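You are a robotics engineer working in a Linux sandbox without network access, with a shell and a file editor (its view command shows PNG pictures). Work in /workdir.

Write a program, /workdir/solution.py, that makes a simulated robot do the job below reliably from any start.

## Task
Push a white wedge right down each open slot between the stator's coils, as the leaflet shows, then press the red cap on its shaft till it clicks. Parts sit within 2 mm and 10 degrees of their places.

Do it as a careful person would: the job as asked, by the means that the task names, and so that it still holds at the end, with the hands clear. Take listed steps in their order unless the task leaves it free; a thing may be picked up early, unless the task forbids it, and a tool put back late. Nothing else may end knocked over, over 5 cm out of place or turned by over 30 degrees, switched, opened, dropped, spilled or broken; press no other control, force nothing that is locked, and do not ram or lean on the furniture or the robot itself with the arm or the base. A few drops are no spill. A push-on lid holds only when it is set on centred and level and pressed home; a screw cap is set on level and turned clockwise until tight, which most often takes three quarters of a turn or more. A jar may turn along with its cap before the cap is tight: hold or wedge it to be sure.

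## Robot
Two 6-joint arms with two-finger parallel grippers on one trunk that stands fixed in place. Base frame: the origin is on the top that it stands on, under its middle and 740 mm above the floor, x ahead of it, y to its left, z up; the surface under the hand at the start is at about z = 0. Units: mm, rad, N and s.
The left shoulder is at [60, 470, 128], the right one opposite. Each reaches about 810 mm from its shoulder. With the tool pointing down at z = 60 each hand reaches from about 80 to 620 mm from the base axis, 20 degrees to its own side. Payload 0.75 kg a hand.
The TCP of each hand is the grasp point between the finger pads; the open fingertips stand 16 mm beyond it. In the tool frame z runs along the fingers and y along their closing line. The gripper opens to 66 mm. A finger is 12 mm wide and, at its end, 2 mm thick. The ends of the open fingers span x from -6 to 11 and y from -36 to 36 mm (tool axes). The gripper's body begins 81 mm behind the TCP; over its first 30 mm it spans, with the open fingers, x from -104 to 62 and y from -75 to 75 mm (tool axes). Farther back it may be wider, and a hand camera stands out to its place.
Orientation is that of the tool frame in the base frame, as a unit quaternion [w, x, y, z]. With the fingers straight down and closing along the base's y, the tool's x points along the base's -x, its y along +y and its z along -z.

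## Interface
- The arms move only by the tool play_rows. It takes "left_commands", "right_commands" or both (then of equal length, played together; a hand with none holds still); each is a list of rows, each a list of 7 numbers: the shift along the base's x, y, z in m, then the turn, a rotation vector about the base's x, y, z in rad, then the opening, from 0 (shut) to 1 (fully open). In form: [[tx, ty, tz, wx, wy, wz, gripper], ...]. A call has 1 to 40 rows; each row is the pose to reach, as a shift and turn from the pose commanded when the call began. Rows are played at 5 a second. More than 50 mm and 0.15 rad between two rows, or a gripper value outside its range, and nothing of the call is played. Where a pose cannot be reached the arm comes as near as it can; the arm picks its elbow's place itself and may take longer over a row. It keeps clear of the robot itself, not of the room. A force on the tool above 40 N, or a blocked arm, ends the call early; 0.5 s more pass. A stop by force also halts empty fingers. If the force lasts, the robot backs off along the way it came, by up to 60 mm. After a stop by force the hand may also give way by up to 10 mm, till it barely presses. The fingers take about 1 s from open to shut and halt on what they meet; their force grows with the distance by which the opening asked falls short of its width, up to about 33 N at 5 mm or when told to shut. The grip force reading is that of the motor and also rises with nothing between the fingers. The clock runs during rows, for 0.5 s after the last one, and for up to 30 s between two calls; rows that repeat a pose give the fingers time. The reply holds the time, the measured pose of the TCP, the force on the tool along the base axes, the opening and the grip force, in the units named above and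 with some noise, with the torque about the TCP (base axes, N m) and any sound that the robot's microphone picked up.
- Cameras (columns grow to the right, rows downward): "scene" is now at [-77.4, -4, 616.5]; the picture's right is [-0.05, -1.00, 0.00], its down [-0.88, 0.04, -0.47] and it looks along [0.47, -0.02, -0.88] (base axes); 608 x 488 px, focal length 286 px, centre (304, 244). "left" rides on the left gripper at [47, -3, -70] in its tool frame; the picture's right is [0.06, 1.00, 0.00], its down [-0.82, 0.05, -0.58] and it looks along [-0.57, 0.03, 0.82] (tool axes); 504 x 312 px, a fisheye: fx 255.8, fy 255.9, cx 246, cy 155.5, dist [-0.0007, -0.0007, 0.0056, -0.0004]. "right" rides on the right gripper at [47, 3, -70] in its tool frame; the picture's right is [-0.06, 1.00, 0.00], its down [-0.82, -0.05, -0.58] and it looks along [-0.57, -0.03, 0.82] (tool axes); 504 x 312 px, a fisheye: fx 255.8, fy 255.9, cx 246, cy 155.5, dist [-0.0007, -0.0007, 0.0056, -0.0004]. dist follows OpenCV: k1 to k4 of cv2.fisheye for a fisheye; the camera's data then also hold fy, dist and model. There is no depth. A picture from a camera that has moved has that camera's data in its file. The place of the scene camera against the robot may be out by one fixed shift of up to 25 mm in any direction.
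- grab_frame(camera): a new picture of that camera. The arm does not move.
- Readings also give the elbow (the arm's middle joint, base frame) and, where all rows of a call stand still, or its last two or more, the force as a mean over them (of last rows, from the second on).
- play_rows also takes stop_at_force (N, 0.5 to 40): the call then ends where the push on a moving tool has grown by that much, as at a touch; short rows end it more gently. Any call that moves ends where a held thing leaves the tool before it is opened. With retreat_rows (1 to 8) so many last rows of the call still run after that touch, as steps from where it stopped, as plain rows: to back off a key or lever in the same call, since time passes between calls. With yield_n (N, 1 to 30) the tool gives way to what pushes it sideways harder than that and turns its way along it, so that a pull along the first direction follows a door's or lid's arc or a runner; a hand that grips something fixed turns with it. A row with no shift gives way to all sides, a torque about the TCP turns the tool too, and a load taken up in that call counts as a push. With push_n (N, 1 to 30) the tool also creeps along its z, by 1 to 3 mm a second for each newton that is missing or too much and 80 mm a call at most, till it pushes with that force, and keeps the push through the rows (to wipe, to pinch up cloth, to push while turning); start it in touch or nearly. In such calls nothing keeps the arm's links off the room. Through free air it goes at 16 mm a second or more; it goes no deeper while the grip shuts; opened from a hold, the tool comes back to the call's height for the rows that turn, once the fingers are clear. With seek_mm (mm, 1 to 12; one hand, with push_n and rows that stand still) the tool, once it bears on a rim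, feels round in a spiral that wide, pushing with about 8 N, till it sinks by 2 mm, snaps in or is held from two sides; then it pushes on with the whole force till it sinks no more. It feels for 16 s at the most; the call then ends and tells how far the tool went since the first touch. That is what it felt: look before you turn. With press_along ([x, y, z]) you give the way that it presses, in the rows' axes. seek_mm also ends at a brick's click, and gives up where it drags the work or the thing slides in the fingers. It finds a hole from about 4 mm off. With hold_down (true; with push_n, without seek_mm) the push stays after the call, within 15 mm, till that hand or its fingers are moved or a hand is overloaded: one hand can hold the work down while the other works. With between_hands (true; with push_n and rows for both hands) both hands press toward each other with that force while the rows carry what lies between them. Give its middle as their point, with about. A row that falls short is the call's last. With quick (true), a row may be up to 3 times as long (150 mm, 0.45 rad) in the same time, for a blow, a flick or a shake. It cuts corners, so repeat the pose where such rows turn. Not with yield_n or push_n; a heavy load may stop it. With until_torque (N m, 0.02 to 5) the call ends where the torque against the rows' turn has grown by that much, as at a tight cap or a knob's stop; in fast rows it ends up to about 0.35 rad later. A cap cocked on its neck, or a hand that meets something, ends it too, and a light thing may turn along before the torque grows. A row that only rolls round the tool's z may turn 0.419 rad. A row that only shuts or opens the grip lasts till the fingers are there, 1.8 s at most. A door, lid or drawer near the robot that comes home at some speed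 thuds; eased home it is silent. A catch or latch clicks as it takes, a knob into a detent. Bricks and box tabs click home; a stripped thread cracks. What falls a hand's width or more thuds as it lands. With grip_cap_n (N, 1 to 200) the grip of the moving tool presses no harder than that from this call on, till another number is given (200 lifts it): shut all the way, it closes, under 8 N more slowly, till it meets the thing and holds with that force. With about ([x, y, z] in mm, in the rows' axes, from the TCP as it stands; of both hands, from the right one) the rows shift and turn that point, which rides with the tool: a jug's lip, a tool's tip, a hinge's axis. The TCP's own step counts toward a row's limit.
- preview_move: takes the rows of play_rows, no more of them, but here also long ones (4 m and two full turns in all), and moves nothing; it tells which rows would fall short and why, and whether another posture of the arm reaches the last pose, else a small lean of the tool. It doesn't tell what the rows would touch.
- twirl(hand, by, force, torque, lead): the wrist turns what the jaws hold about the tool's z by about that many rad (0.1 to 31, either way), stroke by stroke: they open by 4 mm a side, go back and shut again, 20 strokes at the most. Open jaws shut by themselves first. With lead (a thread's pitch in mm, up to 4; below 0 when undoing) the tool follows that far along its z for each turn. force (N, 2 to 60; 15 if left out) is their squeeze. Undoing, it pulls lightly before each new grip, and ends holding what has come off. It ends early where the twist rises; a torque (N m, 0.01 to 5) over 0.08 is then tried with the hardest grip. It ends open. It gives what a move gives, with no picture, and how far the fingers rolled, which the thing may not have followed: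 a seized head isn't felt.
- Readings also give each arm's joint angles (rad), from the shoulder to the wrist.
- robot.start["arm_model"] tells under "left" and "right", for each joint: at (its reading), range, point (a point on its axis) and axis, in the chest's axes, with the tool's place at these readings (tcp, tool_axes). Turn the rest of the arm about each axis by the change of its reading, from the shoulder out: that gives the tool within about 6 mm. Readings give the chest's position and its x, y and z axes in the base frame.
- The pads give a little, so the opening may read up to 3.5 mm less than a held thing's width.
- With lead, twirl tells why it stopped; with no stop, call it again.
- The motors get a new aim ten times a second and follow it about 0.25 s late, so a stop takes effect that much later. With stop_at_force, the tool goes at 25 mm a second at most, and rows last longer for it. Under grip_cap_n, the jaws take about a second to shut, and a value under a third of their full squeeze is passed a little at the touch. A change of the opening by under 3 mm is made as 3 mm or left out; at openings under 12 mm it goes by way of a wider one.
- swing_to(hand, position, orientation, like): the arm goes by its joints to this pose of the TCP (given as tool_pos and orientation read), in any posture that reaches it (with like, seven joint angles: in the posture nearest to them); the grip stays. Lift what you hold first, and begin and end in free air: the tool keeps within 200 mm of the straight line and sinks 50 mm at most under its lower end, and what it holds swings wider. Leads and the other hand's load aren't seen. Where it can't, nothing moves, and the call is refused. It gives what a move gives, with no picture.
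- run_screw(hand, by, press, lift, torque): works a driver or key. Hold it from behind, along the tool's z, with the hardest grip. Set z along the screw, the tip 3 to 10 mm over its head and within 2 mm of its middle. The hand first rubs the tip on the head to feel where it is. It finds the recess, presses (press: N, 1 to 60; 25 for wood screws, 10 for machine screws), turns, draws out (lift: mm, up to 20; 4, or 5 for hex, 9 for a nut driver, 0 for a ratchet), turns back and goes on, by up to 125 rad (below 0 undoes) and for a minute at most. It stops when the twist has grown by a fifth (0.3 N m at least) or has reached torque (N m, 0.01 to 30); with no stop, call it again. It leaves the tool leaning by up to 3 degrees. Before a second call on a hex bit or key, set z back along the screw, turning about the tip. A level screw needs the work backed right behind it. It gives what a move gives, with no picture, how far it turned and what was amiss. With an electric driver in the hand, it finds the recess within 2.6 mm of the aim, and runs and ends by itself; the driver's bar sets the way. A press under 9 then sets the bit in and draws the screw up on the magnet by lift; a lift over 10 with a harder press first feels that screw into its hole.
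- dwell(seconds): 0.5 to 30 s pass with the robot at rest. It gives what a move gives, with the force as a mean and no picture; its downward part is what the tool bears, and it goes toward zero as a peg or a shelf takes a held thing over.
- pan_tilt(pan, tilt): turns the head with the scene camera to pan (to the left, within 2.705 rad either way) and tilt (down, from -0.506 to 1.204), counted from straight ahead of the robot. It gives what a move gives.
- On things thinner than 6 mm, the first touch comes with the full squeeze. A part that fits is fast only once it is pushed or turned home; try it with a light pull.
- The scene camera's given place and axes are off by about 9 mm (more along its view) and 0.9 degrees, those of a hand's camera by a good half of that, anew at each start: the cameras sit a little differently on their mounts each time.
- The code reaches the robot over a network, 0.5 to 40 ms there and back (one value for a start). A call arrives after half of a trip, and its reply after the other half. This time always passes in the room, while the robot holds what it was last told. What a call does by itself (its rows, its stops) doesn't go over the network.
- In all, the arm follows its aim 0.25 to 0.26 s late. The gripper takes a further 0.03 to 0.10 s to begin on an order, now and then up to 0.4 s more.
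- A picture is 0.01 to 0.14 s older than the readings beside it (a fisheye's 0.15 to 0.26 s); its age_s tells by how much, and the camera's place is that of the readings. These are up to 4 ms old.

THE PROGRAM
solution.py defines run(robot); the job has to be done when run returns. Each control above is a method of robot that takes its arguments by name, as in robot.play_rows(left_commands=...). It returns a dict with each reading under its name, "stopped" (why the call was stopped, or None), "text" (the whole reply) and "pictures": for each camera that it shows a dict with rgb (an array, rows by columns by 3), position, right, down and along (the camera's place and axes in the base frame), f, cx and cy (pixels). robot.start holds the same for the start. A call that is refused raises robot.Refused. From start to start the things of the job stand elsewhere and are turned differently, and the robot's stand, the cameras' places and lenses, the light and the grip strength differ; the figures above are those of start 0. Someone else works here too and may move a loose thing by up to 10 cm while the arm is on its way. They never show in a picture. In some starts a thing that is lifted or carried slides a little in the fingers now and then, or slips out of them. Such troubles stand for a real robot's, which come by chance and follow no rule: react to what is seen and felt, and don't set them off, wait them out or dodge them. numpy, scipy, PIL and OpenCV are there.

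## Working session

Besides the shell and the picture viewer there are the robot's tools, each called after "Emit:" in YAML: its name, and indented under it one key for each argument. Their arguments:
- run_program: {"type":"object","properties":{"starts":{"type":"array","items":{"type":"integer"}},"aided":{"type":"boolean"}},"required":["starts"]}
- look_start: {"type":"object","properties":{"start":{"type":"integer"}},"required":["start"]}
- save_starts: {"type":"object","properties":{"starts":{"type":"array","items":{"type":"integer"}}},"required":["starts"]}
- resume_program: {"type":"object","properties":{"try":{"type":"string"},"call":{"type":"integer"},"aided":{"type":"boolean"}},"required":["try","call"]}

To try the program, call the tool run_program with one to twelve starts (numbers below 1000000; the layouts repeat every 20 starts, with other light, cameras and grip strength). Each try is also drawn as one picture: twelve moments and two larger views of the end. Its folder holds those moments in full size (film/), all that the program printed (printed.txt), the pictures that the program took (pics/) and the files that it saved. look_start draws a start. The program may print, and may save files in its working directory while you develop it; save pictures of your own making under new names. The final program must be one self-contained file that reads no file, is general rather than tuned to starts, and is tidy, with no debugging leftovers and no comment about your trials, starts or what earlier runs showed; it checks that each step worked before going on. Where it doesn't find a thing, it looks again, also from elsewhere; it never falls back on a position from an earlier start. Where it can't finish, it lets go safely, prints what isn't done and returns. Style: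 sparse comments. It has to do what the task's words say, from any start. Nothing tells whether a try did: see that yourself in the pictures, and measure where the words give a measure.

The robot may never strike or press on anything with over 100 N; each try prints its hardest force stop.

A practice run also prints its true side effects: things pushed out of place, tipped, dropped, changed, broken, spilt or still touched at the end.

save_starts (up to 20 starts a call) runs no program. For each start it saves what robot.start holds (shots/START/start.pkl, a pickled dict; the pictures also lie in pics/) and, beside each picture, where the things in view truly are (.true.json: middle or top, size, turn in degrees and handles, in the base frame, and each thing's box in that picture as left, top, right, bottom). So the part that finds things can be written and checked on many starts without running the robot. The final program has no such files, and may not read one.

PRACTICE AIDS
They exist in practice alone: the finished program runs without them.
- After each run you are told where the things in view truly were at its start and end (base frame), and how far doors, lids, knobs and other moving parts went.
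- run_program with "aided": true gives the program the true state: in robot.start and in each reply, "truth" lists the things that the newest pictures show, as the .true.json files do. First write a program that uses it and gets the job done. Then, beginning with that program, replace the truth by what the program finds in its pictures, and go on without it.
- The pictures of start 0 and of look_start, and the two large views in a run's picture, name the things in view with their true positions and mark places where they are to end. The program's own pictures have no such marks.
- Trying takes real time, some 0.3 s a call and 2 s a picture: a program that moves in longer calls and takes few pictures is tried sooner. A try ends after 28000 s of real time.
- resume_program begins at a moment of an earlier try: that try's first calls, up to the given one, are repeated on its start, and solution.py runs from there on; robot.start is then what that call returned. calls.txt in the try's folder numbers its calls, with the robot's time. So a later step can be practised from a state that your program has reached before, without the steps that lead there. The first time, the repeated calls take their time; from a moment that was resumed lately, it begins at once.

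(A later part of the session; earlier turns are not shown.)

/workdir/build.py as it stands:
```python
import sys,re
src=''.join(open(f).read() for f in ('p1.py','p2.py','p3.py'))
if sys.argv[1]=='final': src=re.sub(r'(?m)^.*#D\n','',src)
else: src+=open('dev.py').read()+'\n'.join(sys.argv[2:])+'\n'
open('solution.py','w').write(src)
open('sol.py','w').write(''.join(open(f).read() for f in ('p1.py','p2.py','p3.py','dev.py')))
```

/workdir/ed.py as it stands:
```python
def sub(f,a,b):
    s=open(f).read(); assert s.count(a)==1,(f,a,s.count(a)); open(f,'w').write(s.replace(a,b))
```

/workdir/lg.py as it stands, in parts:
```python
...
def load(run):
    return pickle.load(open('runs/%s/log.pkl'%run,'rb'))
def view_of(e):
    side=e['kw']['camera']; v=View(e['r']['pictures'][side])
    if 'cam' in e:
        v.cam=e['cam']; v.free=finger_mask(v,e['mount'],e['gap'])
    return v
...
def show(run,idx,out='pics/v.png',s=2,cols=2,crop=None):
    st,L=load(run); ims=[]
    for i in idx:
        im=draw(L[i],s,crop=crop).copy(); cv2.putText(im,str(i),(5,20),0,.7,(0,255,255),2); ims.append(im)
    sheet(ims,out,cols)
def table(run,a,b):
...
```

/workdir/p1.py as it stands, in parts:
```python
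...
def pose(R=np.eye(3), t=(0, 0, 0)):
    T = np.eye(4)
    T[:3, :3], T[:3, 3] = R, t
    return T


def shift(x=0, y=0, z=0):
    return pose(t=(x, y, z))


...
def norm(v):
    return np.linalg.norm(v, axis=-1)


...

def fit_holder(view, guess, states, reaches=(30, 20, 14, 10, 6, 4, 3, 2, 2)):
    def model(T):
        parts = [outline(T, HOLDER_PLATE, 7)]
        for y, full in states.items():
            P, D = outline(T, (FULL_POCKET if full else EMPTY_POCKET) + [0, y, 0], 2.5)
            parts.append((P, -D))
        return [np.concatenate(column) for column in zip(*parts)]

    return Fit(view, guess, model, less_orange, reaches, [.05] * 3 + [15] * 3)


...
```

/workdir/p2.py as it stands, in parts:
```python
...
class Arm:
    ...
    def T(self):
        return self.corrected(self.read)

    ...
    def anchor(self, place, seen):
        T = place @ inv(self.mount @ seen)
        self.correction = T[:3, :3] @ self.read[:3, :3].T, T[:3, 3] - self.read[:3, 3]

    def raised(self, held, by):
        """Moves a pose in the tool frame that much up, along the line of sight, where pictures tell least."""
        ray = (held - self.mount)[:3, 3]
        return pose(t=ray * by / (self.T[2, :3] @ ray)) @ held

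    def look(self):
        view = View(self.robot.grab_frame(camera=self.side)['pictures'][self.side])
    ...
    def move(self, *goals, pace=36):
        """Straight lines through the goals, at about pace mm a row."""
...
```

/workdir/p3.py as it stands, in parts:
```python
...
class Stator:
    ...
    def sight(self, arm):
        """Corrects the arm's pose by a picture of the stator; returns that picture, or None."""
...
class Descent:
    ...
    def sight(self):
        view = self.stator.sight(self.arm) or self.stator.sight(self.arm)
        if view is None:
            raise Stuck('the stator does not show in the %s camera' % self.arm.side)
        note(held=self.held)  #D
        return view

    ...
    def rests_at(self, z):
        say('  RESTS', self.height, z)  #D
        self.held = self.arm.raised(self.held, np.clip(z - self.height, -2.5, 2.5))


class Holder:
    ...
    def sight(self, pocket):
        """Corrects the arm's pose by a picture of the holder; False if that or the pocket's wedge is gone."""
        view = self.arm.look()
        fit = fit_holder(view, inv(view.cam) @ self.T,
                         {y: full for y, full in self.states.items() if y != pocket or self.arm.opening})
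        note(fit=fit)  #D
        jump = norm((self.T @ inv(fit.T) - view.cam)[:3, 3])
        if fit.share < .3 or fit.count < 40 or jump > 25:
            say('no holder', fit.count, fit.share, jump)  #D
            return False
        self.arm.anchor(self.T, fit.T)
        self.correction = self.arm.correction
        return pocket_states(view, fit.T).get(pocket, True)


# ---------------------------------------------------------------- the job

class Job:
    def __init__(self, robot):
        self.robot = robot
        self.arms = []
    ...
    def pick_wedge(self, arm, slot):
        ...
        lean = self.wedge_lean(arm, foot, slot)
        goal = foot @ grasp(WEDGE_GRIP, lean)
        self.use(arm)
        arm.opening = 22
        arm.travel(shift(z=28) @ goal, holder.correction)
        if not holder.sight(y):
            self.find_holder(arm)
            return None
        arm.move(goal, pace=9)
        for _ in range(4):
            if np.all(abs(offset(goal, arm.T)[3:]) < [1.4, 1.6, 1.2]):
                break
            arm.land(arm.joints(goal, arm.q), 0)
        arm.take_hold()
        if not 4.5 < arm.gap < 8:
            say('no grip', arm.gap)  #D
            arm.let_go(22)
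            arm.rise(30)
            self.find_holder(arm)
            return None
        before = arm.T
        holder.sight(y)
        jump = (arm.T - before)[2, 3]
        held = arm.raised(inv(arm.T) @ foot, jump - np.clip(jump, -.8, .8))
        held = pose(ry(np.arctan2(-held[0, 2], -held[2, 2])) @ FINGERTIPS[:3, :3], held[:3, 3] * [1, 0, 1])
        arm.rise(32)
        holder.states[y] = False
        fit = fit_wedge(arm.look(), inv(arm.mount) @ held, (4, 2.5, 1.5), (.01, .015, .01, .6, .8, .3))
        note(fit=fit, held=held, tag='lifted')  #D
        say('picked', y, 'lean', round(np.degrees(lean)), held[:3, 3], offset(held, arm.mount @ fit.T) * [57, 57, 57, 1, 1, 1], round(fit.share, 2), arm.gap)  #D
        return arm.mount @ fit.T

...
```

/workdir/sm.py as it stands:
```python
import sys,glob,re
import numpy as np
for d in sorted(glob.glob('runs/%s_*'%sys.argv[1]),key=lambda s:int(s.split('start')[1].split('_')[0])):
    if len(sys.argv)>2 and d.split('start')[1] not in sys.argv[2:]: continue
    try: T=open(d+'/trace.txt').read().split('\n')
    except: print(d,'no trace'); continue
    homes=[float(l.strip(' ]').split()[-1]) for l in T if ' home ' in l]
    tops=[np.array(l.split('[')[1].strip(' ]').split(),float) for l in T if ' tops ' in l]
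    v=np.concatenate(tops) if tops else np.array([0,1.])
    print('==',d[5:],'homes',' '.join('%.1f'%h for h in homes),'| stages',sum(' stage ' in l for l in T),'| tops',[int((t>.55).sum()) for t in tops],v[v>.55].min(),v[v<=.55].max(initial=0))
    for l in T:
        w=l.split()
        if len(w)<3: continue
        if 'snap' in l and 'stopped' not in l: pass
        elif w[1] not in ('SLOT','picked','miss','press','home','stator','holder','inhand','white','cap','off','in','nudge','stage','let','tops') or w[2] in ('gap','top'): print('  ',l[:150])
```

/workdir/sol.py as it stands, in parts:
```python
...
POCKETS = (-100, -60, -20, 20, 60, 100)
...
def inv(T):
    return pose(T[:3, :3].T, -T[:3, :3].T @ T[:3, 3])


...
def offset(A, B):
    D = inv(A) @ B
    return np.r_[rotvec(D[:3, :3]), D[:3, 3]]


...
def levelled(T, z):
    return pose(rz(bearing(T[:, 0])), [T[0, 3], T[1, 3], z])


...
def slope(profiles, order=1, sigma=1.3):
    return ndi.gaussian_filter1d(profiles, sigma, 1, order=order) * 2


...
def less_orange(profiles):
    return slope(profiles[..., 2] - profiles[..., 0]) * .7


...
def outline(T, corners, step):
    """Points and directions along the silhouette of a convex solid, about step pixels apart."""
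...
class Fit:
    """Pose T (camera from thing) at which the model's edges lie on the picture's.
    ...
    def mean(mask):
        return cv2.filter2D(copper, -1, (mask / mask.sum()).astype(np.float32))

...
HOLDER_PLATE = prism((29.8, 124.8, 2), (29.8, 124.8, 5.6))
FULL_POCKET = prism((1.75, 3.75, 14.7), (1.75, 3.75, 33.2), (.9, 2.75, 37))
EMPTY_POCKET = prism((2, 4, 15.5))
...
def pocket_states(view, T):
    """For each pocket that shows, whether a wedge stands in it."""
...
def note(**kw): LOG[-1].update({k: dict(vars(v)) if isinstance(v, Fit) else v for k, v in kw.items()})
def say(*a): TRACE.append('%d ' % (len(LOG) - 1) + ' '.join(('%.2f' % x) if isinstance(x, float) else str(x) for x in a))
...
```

```bash
cd /workdir && python3 sm.py 027 | grep -v LOW | cut -c1-170; tail -32 runs/027_start61/trace.txt | cut -c1-170
```

```text
== 027_start53 homes 7.0 7.0 6.7 6.9 7.0 6.9 6.8 6.9 6.8 6.8 6.8 | stages 13 | tops [5, 16] 0.9 0.2
   423 cap top [0.1  0.09 3.98] True
== 027_start56 homes 7.0 6.9 7.0 7.0 7.0 6.9 6.8 6.8 6.8 6.8 6.8 | stages 12 | tops [5, 6, 16] 1.0 0.2
   483 cap top [0.15 0.14 3.99] True
== 027_start57 homes 7.0 7.1 7.2 7.1 7.2 7.0 7.0 7.0 7.0 7.0 7.0 | stages 13 | tops [5, 16] 0.9 0.2
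   429 cap top [ 0.53 -0.38  4.33] True
== 027_start58 homes 6.8 6.8 6.8 6.8 6.8 6.8 6.7 6.7 6.8 6.7 6.7 | stages 11 | tops [5, 16] 0.9 0.1
   385 cap top [-1.02 -0.62  4.02] True
== 027_start60 homes 7.3 6.9 6.8 6.9 6.8 6.8 6.8 6.8 6.8 6.8 6.7 | stages 12 | tops [5, 16] 1.1 0.1
   413 cap top [-1.51 -1.76  4.13] True
== 027_start61 homes 6.9 7.0 7.0 7.0 7.2 7.0 | stages 9 | tops [5] 1.2 0.1
   213 no holder 13 0.06 30.45
   220 no holder 12 0.06 33.14
   227 no holder 14 0.07 26.33
   234 no holder 9 0.04 30.85
   241 no holder 41 0.19 21.58
   248 no holder 52 0.24 21.90
== 027_start62 homes 6.9 7.0 6.9 7.0 7.0 7.1 6.8 7.0 7.3 6.9 6.8 | stages 12 | tops [5, 13, 16] 0.9 0.1
   351   SWUNG [0.86 0.05 0.01] 0.89
   505 cap top [ 1.5  -0.5   5.67] True
== 027_start63 homes 6.8 6.9 7.0 6.8 6.9 6.9 6.9 6.8 6.7 6.7 7.2 | stages 16 | tops [5, 8, 10, 11, 16] 0.9 0.2
   70   MISS [-0.04  0.08 -6.79]
   177   MISS [-0.1  -0.01 -5.26]
   374   RESTS 6.43 6.30
   432 cap top [-0.67 -0.79  4.24] True
== 027_start64 homes 6.7 6.7 6.7 6.8 6.8 6.7 6.7 6.8 6.6 6.6 6.6 | stages 16 | tops [5, 10, 16] 1.0 0.2
   224   RESTS 6.44 6.30
   453 cap top [-0.56  1.67  4.23] True
== 027_start69 homes 6.8 6.7 6.7 7.0 6.6 6.7 6.8 6.7 6.8 6.6 6.7 | stages 11 | tops [5, 6, 7, 8, 16] 1.0 0.2
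   380 cap top [ 0.12 -0.45  3.92] True
== 027_start76 homes 6.4 6.4 6.5 6.5 6.6 17.9 6.4 6.9 7.0 6.9 7.0 6.9 | stages 16 | tops [5, 6, 9, 16] 1.0 0.2
   235   MISS [ 0.24  0.3  -2.27]
   543 cap top [0.47 0.5  4.13] True
== 027_start96 homes 6.7 7.0 6.8 6.8 6.9 6.8 6.8 6.7 6.8 6.8 6.8 | stages 14 | tops [5, 7, 16] 0.7 0.4
   446 cap top [-0.91  0.06  3.92] True
188   inhand [0.26 0.25 0.  ] 0.86
190   miss [0.47 0.44] 9.07
191   press 2.50 0 [ 0.1  -0.07  0.17] [-4. 14. -5.]
192   stage left [ 0.09 -0.19] 0.07 [0.09 0.43]
193   nudge 7.60 [ 0.07 -0.08 -1.73] [0. 2. 6.]
194   nudge 3.30 [ 0.15 -0.02 -4.03] [-3. 11.  5.]
195   nudge 5.80 [ 0.06 -0.13 -5.53] [ 2. -4. 15.]
196   nudge 4.30 [ 0.48 -0.36 -9.52] [-3. 13.  8.]
198   let [  0.25  -0.25 -10.06] -11.30
203   press 20.90 19.14 [ 0.63  1.32 19.41] [-0.  1. 19.]
205   press 20.90 25.14 [0.39 0.73 7.  ] [-4. 11. 13.]
206   home [0.55 0.87 6.99]
208   white [nan nan nan nan nan nan 1.8 1.5 1.4 0.  0.2 nan nan nan nan nan]
211 holder 246.61 114 0.82 {-100: True, -60: True, -20: True, 20: True, 60: True, 100: False}
211 SLOT 9 right
213 no holder 13 0.06 30.45
218 holder 246.80 100 0.72 {-100: True, -60: True, -20: True, 20: True, 60: True, 100: False}
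218 SLOT 9 right
220 no holder 12 0.06 33.14
225 holder 247.08 115 0.83 {-100: True, -60: True, -20: True, 20: True, 60: True, 100: False}
225 SLOT 9 right
227 no holder 14 0.07 26.33
232 holder 246.90 121 0.87 {-100: True, -60: True, -20: True, 20: True, 60: True, 100: False}
232 SLOT 9 right
234 no holder 9 0.04 30.85
239 holder 247.10 104 0.75 {-100: True, -60: True, -20: True, 20: True, 60: True, 100: False}
239 SLOT 9 right
241 no holder 41 0.19 21.58
246 holder 247.23 106 0.76 {-100: True, -60: True, -20: True, 20: True, 60: True, 100: False}
246 SLOT 9 right
248 no holder 52 0.24 21.90
253 holder 246.72 105 0.76 {-100: True, -60: True, -20: True, 20: True, 60: True, 100: False}
```

```bash
cd /workdir && python3 -c "
from lg import *
st,L=load('027_start61')
for i in (211,213,241,248): print(i,L[i]['cam'][:3,3], (L[i]['cam']@L[i]['fit']['T'])[:3,3])
show('027_start61',[211,213,241,248],s=2,cols=2)
table('027_start61',208,220)
"
```

```text
211 [ 183.55 -316.73  266.94] [ 166.53 -211.11   -1.52]
213 [  73.89 -264.17  136.86] [ 156.84 -202.48  -33.19]
241 [  73.63 -262.31  137.91] [ 168.36 -213.95   19.76]
248 [  73.8  -262.19  138.05] [ 168.07 -214.12   19.7 ]
208 grab_frame ['sight', 'whiteness', 'wedge_slot']
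209 play_rows ['move', 'travel', 'park'] 246.1 left [346.4 371.9 261.7] [-2. -0. -7.] 0.0 19.2
210 play_rows ['move', 'travel', 'look_down'] 248.8 right [ 181.7 -268.2  204.5] [7. 9. 6.] 65.9 0.1
211 grab_frame ['find_holder', 'supplier', 'wedge_slot']
212 play_rows ['move', 'travel', 'pick_wedge'] 251.8 right [  75.8 -214.9   73. ] [-0.  2.  8.] 22.4 0.2
213 grab_frame ['sight', 'pick_wedge', 'wedge_slot']
214 play_rows ['move', 'travel', 'park'] 255.8 right [ 339.8 -374.3  261.2] [-12.  -3.  -9.] 22.4 0.1
215 pan_tilt ['find_holder', 'pick_wedge', 'wedge_slot'] 257.0 left [346.5 371.9 261.8] [-1. -0. -7.] 0.0 19.9
216 grab_frame ['find_holder', 'pick_wedge', 'wedge_slot']
217 play_rows ['move', 'travel', 'look_down'] 259.5 right [ 184.9 -268.4  204.7] [7. 9. 6.] 65.7 0.0
218 grab_frame ['find_holder', 'pick_wedge', 'wedge_slot']
219 play_rows ['move', 'travel', 'pick_wedge'] 262.5 right [  76.4 -215.7   73.3] [-0.  1.  7.] 22.4 0.0
```

View /workdir/pics/v.png

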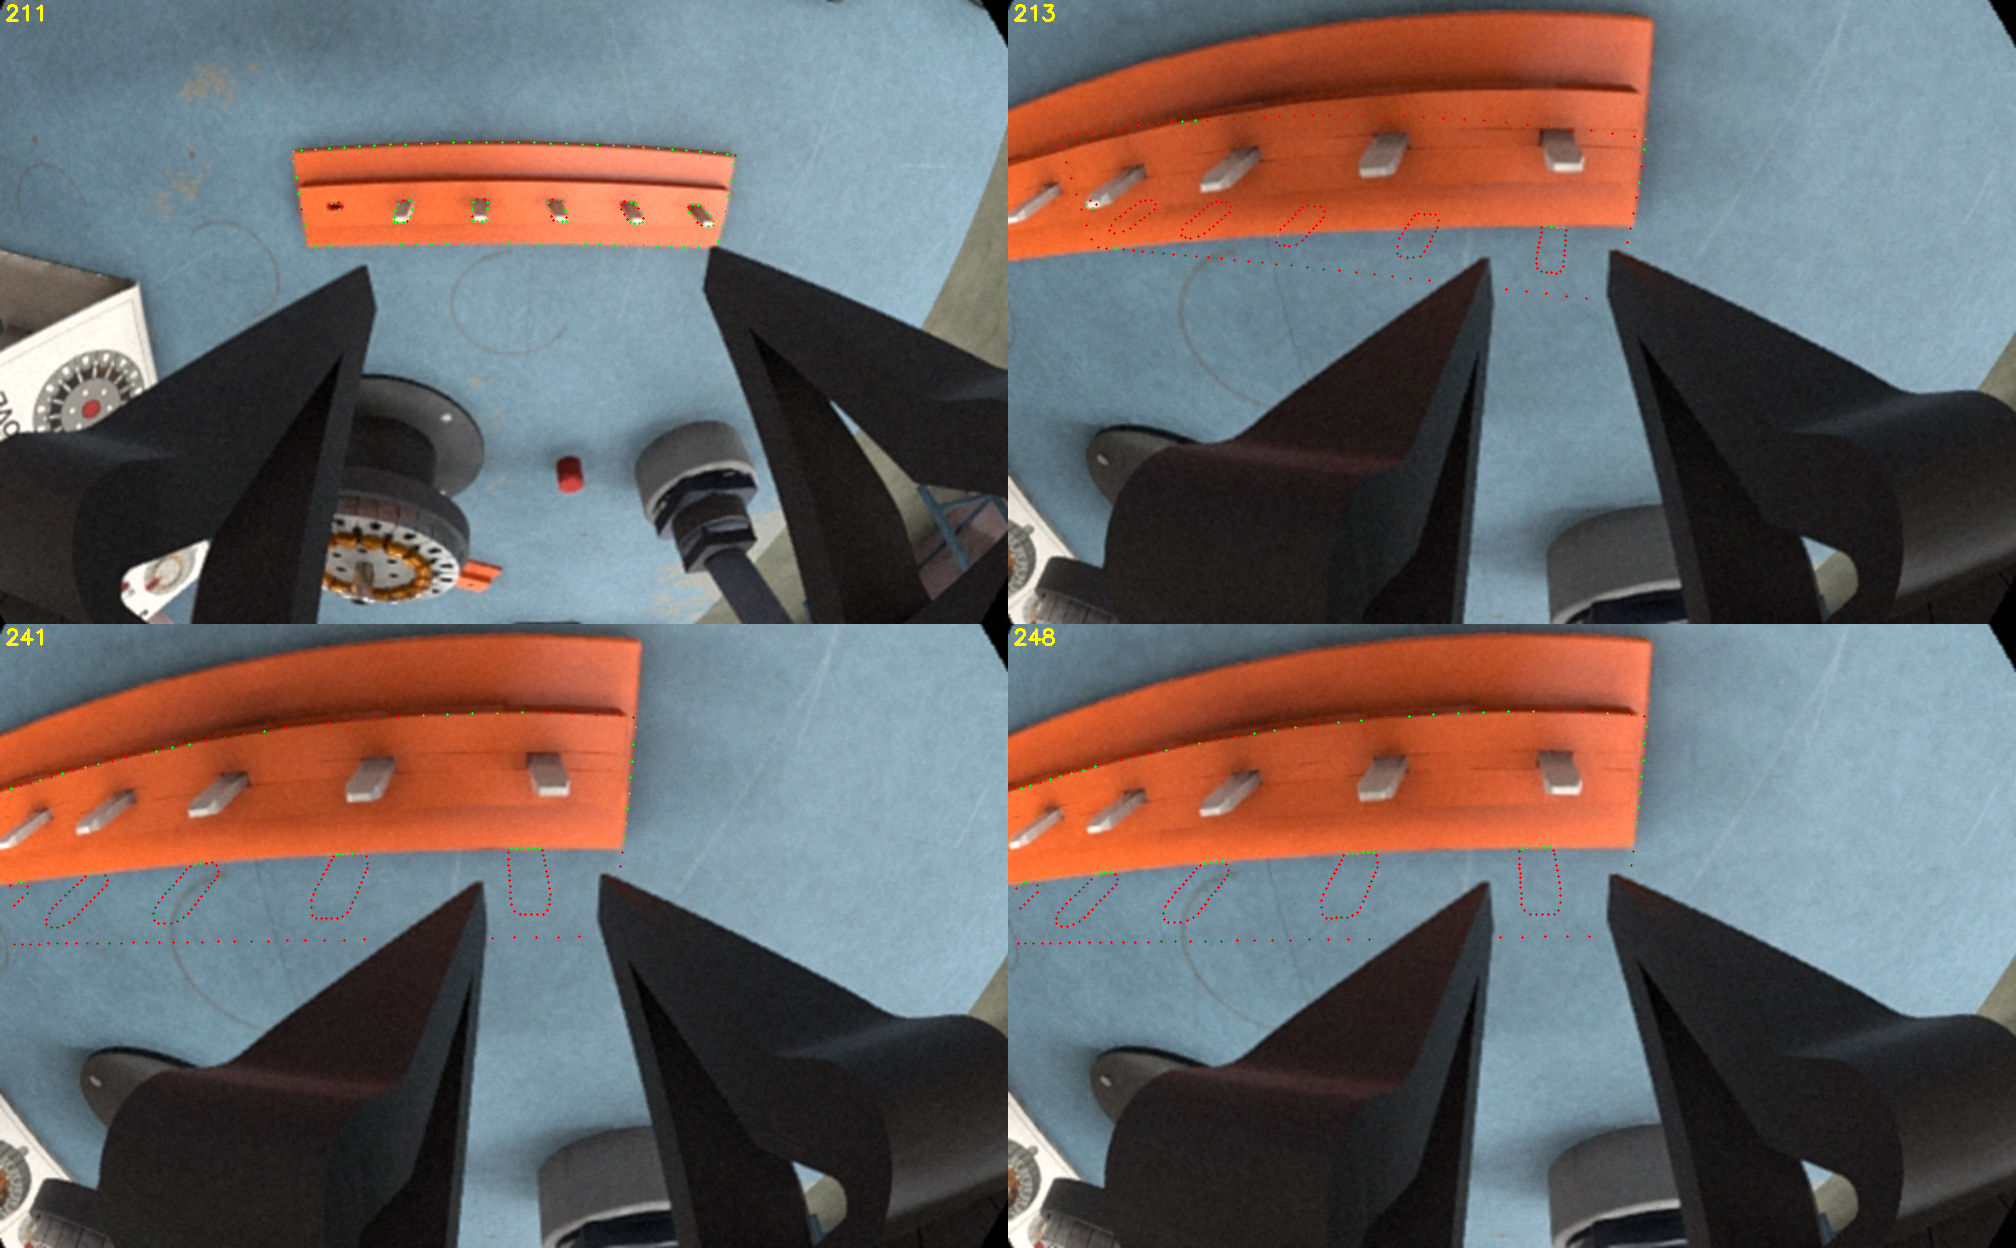

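```bash
cd /workdir && cat > t25.py <<'E'
from lg import *
import glob,sys
A=[]
for d in sorted(sum((glob.glob('runs/%s_*'%a) for a in sys.argv[1:]),[])):
    st,L=load(d[5:]); H={}; fresh={}
    for i,e in enumerate(L):
        if e.get('call')!='grab_frame' or 'fit' not in e: continue
        s=e['side']
        if e['who'][1:3]==['look','find_holder'] or e['who'][1]=='find_holder': H[s]=levelled(e['cam']@e['fit']['T'],0); fresh[s]=True
        elif e['who'][1:3]==['sight','pick_wedge'] and e['gap']>15:
            o=offset(H[s],e['cam']@e['fit']['T']); j=(H[s]@inv(e['fit']['T'])-e['cam'])[:3,3]
            A.append(np.r_[fresh[s],o[3:],H[s][:3,:3].T@j,e['fit']['share'],e['fit']['count']])
            if abs(o[3:]).max()>10 or e['fit']['share']<.5: print(d[5:],i,A[-1])
            fresh[s]=False
A=np.array(A)
for f in (1,0): B=A[A[:,0]==f]; print(f,len(B),B.mean(0),B.std(0))
E
python3 t25.py 025 026 027
```

```text
025_start41 48 [  0.    14.46  -4.38   3.56 -13.78   1.2   -1.41   0.85 163.  ]
025_start41 77 [  0.   -11.96   3.38  -0.25  11.96  -0.7    1.38   0.54 106.  ]
025_start41 219 [  1.    10.23   1.47   1.07  -1.7    1.49  -1.06   0.85 160.  ]
025_start44 396 [ 0.   -1.61 -0.08  0.19  2.11  0.08 -0.35  0.47 85.  ]
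025_start48 48 [  0.   -13.54   4.54  -2.29  10.4   -2.3    1.83   0.9  152.  ]
025_start48 75 [  0.    10.66  -4.     0.15  -7.99   1.72  -1.6    0.64 124.  ]
026_start42 42 [  0.   -10.85 -10.07   6.69   9.73   5.1   -2.31   0.83 132.  ]
026_start42 73 [  0.    10.76   6.05  -0.96  -7.69  -3.28   1.07   0.78 152.  ]
026_start43 87 [  0.    11.73  -0.46   0.42 -11.22  -0.37   0.05   0.87 191.  ]
026_start51 225 [  1.    12.67  -0.27   0.42  -4.92   1.92  -1.38   0.81 166.  ]
026_start52 45 [  0.   -16.25  -7.39   3.91  15.32   2.85  -0.12   0.82 131.  ]
026_start52 86 [  0.    13.86   5.4    1.26 -12.83  -1.68   0.09   0.68 128.  ]
026_start52 252 [  1.    10.95  -2.83  -0.41 -11.55   2.77   0.55   0.86 172.  ]
026_start52 322 [  0.   -10.94   0.04  -0.54   9.87  -0.02   0.99   0.64 130.  ]
026_start54 256 [  1.    17.27  -6.97  -0.81 -10.13   6.68  -1.13   0.86 185.  ]
026_start56 14 [  1.    10.72   1.76  -1.89 -11.03   0.77   3.65   0.61  99.  ]
026_start56 82 [  0.   -14.24  -5.73   6.69  10.95   2.45  -2.74   0.89 134.  ]
026_start56 123 [  0.    11.54   2.91  -0.45  -9.31  -0.63   0.87   0.6  116.  ]
027_start56 14 [  1.    11.14   2.33  -0.87 -10.75   0.27   2.53   0.67 107.  ]
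027_start56 64 [  0.   -14.03  -5.69   5.79  12.46   1.47  -1.71   0.85 129.  ]
027_start56 106 [  0.    12.43   3.81   2.14 -10.09   1.25  -0.64   0.67 126.  ]
027_start57 54 [  0.    11.97   5.77  -1.47  -9.47  -3.15  -0.78   0.75 151.  ]
027_start57 83 [  0.   -10.42  -2.48   3.92   4.53   6.22  -0.43   0.55  95.  ]
027_start58 190 [  1.    12.47  -3.26  -0.9   -1.86   3.51  -1.97   0.83 166.  ]
027_start61 213 [  1.    -8.93  -9.42 -33.19  23.54  -6.31  18.26   0.06  13.  ]
027_start61 220 [  1.   -10.57 -10.76 -34.24  22.86   0.72  23.98   0.06  12.  ]
027_start61 227 [  1.    -8.83  -9.   -31.08  18.08  -8.89  16.95   0.07  14.  ]
027_start61 234 [  1.    -9.2  -10.1  -33.15  24.02  -4.92  18.72   0.04   9.  ]
027_start61 241 [  1.     3.88   1.17  19.76   3.93   1.14 -21.19   0.19  41.  ]
027_start61 248 [  1.     4.73   0.94  19.7    3.44   0.97 -21.6    0.24  52.  ]
027_start62 41 [  0.   -12.73 -10.08   6.83   9.83   6.23  -2.54   0.68 124.  ]
027_start62 81 [  0.    11.92   6.16  -1.24  -8.41  -3.81   1.18   0.65 123.  ]
027_start63 46 [  0.    13.17  -0.76   1.05 -11.51  -0.65  -0.24   0.89 164.  ]
027_start63 91 [  0.   -10.13   0.36   0.25   9.42   0.62   0.47   0.7  137.  ]
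027_start76 78 [  0.   -14.64  -4.86   2.4   13.47   3.45  -0.91   0.85 111.  ]
027_start76 115 [  0.    11.96   4.33  -0.17 -10.67  -2.94   0.53   0.81 143.  ]
027_start96 56 [  0.   -14.5   -5.49   5.2   13.12   1.66  -1.72   0.78 100.  ]
027_start96 99 [  0.    11.47   2.99   0.59 -11.06  -1.16   0.02   0.71 134.  ]
1 64 [  1.     2.57  -0.66  -1.6   -1.17   0.43   1.08   0.72 138.44] [ 0.    5.95  3.58  8.84  7.26  2.57  6.23  0.21 42.52]
0 262 [  0.    -0.36  -0.15   0.14   0.27   0.03   0.17   0.72 144.77] [ 0.    5.23  2.66  1.32  4.61  1.48  0.74  0.08 21.45]
```

```bash
cd /workdir && cat > t26.py <<'E'
from lg import *
import glob,sys
from multiprocessing import Pool
def fh(view, guess, states, reaches, slack, resp):
    kind=[None]
    def model(T):
        parts = [outline(T, HOLDER_PLATE, 7)]; k=[np.zeros(len(parts[0][0]),bool)]
        for y, full in states.items():
            P, D = outline(T, (FULL_POCKET if full else EMPTY_POCKET) + [0, y, 0], 2.5)
            parts.append((P, -D)); k.append(np.full(len(P),not full))
        kind[0]=np.concatenate(k)
        return [np.concatenate(column) for column in zip(*parts)]
    def response(p):
        return np.where(kind[0][:,None], -slope(p[...,0]), less_orange(p)) if resp else less_orange(p)
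    return Fit(view, guess, model, response, reaches, slack)
R0=(30, 20, 14, 10, 6, 4, 3, 2, 2)
V=[(R0,[.05]*3+[15]*3,0),(R0,[.05]*3+[15]*3,1),((10,6,4,3,2,2),[.05]*3+[15]*3,0),((10,6,4,3,2,2),[.004]*3+[3,3,.5],0),((10,6,4,3,2,2),[.004]*3+[3,3,.5],1),((10,6,4,3,2,2),[.001]*3+[3,3,.15],1)]
def one(d):
    st,L=load(d[5:]); H={}; S={}; A=[]
    for i,e in enumerate(L):
        if e.get('call')!='grab_frame' or 'fit' not in e: continue
        s=e['side']
        if e['who'][1]=='find_holder': H[s]=levelled(e['cam']@e['fit']['T'],0); S[s]=pocket_states(view_of(e),e['fit']['T'])
        elif e['who'][1:3]==['sight','pick_wedge'] and e['gap']<15:
            y=max([y for y in POCKETS if S[s][y]],key=abs); v=view_of(e); row=[]
            for a in V:
                f=fh(v,inv(v.cam)@H[s],{k:u for k,u in S[s].items() if k!=y},*a)
                j=H[s][:3,:3].T@(H[s]@inv(e['mount']@f.T)-v.cam@inv(e['mount']))[:3,3]
                row.append([*j,f.count])
            S[s][y]=False; A.append(row)
            if abs(row[0][2])>1: print(d,i,np.array(row)[:,[0,2,3]].ravel())
    return A
ds=sorted(sum((glob.glob('runs/%s_*'%a) for a in sys.argv[1:]),[]))
A=np.array(sum(Pool(4).map(one,ds),[])); print(A.shape); print(A.mean(0)); print(A.std(0)); print(abs(A).max(0))
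E
nproc; OMP_NUM_THREADS=1 python3 t26.py 026 027
```

```text
2
(232, 6, 4)
[[  0.09   0.01  -0.21 117.16]
 [  0.1    0.05  -0.34 121.1 ]
 [  0.11   0.05  -0.17 116.78]
 [  0.13   0.06  -0.15 116.92]
 [  0.1    0.05  -0.32 121.92]
 [  0.09   0.06  -0.23 118.65]]
[[ 0.45  0.67  0.5  22.72]
 [ 0.42  0.55  0.43 19.81]
 [ 0.42  0.57  0.39 22.22]
 [ 0.41  0.57  0.33 22.74]
 [ 0.4   0.55  0.38 20.17]
 [ 0.43  0.56  0.24 20.12]]
[[  2.93   3.46   3.16 172.  ]
 [  1.38   2.48   1.65 173.  ]
 [  1.29   2.46   1.62 171.  ]
 [  1.3    1.64   1.4  171.  ]
 [  1.22   1.64   1.5  172.  ]
 [  1.41   1.67   0.99 172.  ]]
```

```bash
cd /workdir && cat > e2.py <<'E'
from ed import sub
sub('p3.py','''        view = self.arm.look()
        fit = fit_holder(view, inv(view.cam) @ self.T,
                         {y: full for y, full in self.states.items() if y != pocket or self.arm.opening})
        note(fit=fit)  #D
        jump = norm((self.T @ inv(fit.T) - view.cam)[:3, 3])
        if fit.share < .3 or fit.count < 40 or jump > 25:
            say('no holder', fit.count, fit.share, jump)  #D
            return False
        self.arm.anchor(self.T, fit.T)
        self.correction = self.arm.correction
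        return pocket_states(view, fit.T).get(pocket, True)
''','''        view = self.arm.look()
        fit = search_holder(view, self.T, self.states)
        return self.go_by(fit) and pocket_states(view, fit.T).get(pocket, True)

    def sight_at_grip(self, pocket):
        view = self.arm.look()
        others = {y: full for y, full in self.states.items() if y != pocket}
        self.go_by(fit_holder(view, inv(view.cam) @ self.T, others, (10, 6, 4, 3, 2, 2), (.002, .002, .002, 3, 3, .3)))

    def go_by(self, fit):
        note(fit=fit)  #D
        if fit.share < .35 or fit.count < 40:
            say('no holder', fit.count, fit.share)  #D
            return False
        self.arm.anchor(self.T, fit.T)
        self.correction = self.arm.correction
        return True
''')
sub('p1.py','''def fit_holder(view, guess, states, reaches=(30, 20, 14, 10, 6, 4, 3, 2, 2)):''','''def fit_holder(view, guess, states, reaches, slack=(.05, .05, .05, 15, 15, 15)):''')
sub('p1.py','''    return Fit(view, guess, model, less_orange, reaches, [.05] * 3 + [15] * 3)
''','''    return Fit(view, guess, model, less_orange, reaches, slack)


def search_holder(view, near, states):
    fits = []
    for x, y in ((0, 0), (16, 0), (-16, 0), (12, 14), (12, -14), (-12, 14), (-12, -14), (32, 0), (-32, 0)):
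        fits.append(fit_holder(view, inv(view.cam) @ near @ shift(x, y), states, (30, 20, 14, 10, 6, 4, 3, 2, 2)))
        if fits[-1].share > .55:
            break
    return max(fits, key=lambda fit: fit.count)
''')
sub('p3.py','''        before = arm.T
        holder.sight(y)
        jump = (arm.T - before)[2, 3]
        held = arm.raised(inv(arm.T) @ foot, jump - np.clip(jump, -.8, .8))
''','''        holder.sight_at_grip(y)
        held = inv(arm.T) @ foot
''')
sub('p3.py','''        arm.move(goal, pace=9)
        for _ in range(4):''','''        arm.move(shift(z=18) @ goal, goal, pace=9)
        for _ in range(4):''')
sub('p2.py','''    def raised(self, held, by):
        """Moves a pose in the tool frame that much up, along the line of sight, where pictures tell least."""
        ray = (held - self.mount)[:3, 3]
        return pose(t=ray * by / (self.T[2, :3] @ ray)) @ held

''','')
sub('p3.py','''        say('  RESTS', self.height, z)  #D
        self.held = self.arm.raised(self.held, np.clip(z - self.height, -2.5, 2.5))
''','''        """A touch at a known height corrects held along the line of sight, where pictures tell least."""
        say('  RESTS', self.height, z)  #D
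        ray = (self.held - self.arm.mount)[:3, 3]
        self.held = pose(t=ray * np.clip(z - self.height, -2.5, 2.5) / (self.arm.T[2, :3] @ ray)) @ self.held
''')
E
python3 e2.py && python3 build.py dev LIMIT=16 && cat > t27.py <<'E'
from lg import *
import time
st,L=load('027_start61')
for a,b in ((211,213),(218,220),(225,227),(232,234),(239,241),(246,248)):
    e=L[a]; H=levelled(e['cam']@e['fit']['T'],0); S=pocket_states(view_of(e),e['fit']['T'])
    v=view_of(L[b]); t=time.time(); f=search_holder(v,H,S); print(b,f.count,round(f.share,2),(H@inv(f.T)-v.cam)[:3,3],pocket_states(v,f.T),time.time()-t)
E
python3 t27.py; sed -n '/^6[4-9] /,/^80 /p' runs/027_start63/trace.txt | head -14; grep -A3 -B3 'home.*17\.' runs/027_start76/trace.txt; grep tops runs/027_start96/trace.txt;  grep -B4 tops runs/027_start69/trace.txt | cut -c1-120 | sed -n 4,22p
```

```text
213 185 0.86 [ 6.85 13.04 -1.33] {-100: True, -60: True, -20: True, 20: True} 0.07545280456542969
220 180 0.81 [ 7.75 11.75 -2.54] {-100: True, -60: True, -20: True, 20: True} 0.07597613334655762
227 192 0.9 [ 7.05 12.15 -2.28] {-100: True, -60: True, -20: True, 20: True} 0.08967828750610352
234 190 0.87 [ 7.69 12.   -2.28] {-100: True, -60: True, -20: True, 20: True} 0.07554841041564941
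241 188 0.88 [ 5.91 11.5  -2.86] {-100: True, -60: True, -20: True, 20: True} 0.07538795471191406
248 175 0.82 [ 6.29 11.96 -2.63] {-100: True, -60: True, -20: True, 20: True} 0.07447934150695801
65   miss [-0.37  0.22] 9.37
66   press 2.50 0 [-0.17  0.39 -0.19] [-15.  19.  -6.]
67   stage left [-0.54 -0.34] 3.67 [1.07 0.79]
68   nudge 11 [-0.65 -0.49 -0.21] [-8. 11.  4.]
69   nudge 4.80 [-0.74 -0.18 -2.1 ] [-11.  17.   3.]
70   MISS [-0.04  0.08 -6.79]
72   inhand [ 0.09 -0.03  0.  ] 0.72
72   miss [-0.01  0.07] 14.45
73   press 2.50 0 [-0.8   0.51  4.02] [-0. -0.  4.]
74   stage left [-0.56  0.41] 3.89 [ 0.82 -0.03]
75   nudge 11 [-0.06  0.06 -2.96] [-1.  2.  8.]
76   nudge 8.70 [ 0.44  0.04 -8.7 ] [-8. 13.  8.]
77   nudge 3.00 [  0.61   0.39 -10.87] [-12.  15.   6.]
79   let [  0.24   0.3  -11.09] -13.17
266   let [  0.35  -0.02 -12.57] -11.81
273   press 18.40 16.63 [-0.71  0.39 18.95] [-2.  8. 14.]
275   press 18.40 22.63 [-0.7   0.43 17.85] [  6. -15.  29.]
276   home [-0.68  0.46 17.85]
281   press 17.90 16.05 [ 0.21  0.22 18.63] [  5. -15.  24.]
283   press 17.90 22.05 [-0.39 -0.11  8.35] [-3. 11. 10.]
285   press 17.90 28.05 [-0.39 -0.52  7.98] [  7. -20.  27.]
10 tops [1.5 1.4 1.7 0.1 0.  0.  0.1 0.4 0.3 0.  0.  0.  0.  0.  1.8 1.8]
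96 tops [1.4 1.5 1.8 2.1 2.2 0.  0.2 0.3 0.4 0.  0.  0.  0.  0.  2.  2. ]
412 tops [1.3 1.6 1.8 2.  2.  2.3 2.2 2.  0.7 1.2 1.4 1.7 2.1 1.8 2.  1.7]
10 tops [0.1 0.  0.  0.1 0.  0.  1.6 1.5 1.4 1.4 1.6 0.1 0.  0.  0.1 0.1]
--
37   home [1.01 0.22 6.76]
39   white [nan nan nan nan nan nan nan nan nan nan  2. nan nan nan nan nan]
41   white [0.2 nan nan nan nan nan nan nan 1.5 1.7 1.6 1.7 0.  0.  0.1 0.1]
44   white [0.3 0.  0.  0.  0.  0.  1.7 1.7 nan 1.6 nan nan nan nan nan nan]
44 tops [0.2 0.  0.  0.  0.  0.  1.7 1.7 1.5 1.6 1.6 1.7 0.  0.  0.1 0.1]
--
70   home [ 0.26 -1.53  6.73]
72   white [nan nan nan nan nan nan nan nan nan nan nan nan nan  0. nan nan]
74   white [0.1 nan nan nan nan nan nan nan 1.5 1.8 1.7 1.7 1.5 0.  0.1 0.1]
77   white [0.2 0.  0.1 0.1 0.  0.  1.7 1.7 nan 1.5 nan nan nan nan nan nan]
77 tops [0.1 0.  0.1 0.1 0.  0.  1.7 1.7 1.5 1.5 1.7 1.7 1.5 0.  0.1 0.1]
--
106   home [ 0.13 -0.91  6.66]
108   white [nan nan nan nan nan nan nan nan nan nan nan nan 1.6 nan 0.  nan]
110   white [0.2 nan nan nan nan nan nan nan 1.5 1.7 1.6 1.7 1.6 1.  0.1 0.1]
113   white [0.2 0.1 0.1 0.1 0.  0.  1.6 1.7 nan 1.5 nan nan nan nan nan nan]
113 tops [0.2 0.1 0.1 0.1 0.  0.  1.6 1.7 1.5 1.5 1.6 1.7 1.6 1.  0.1 0.1]
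```

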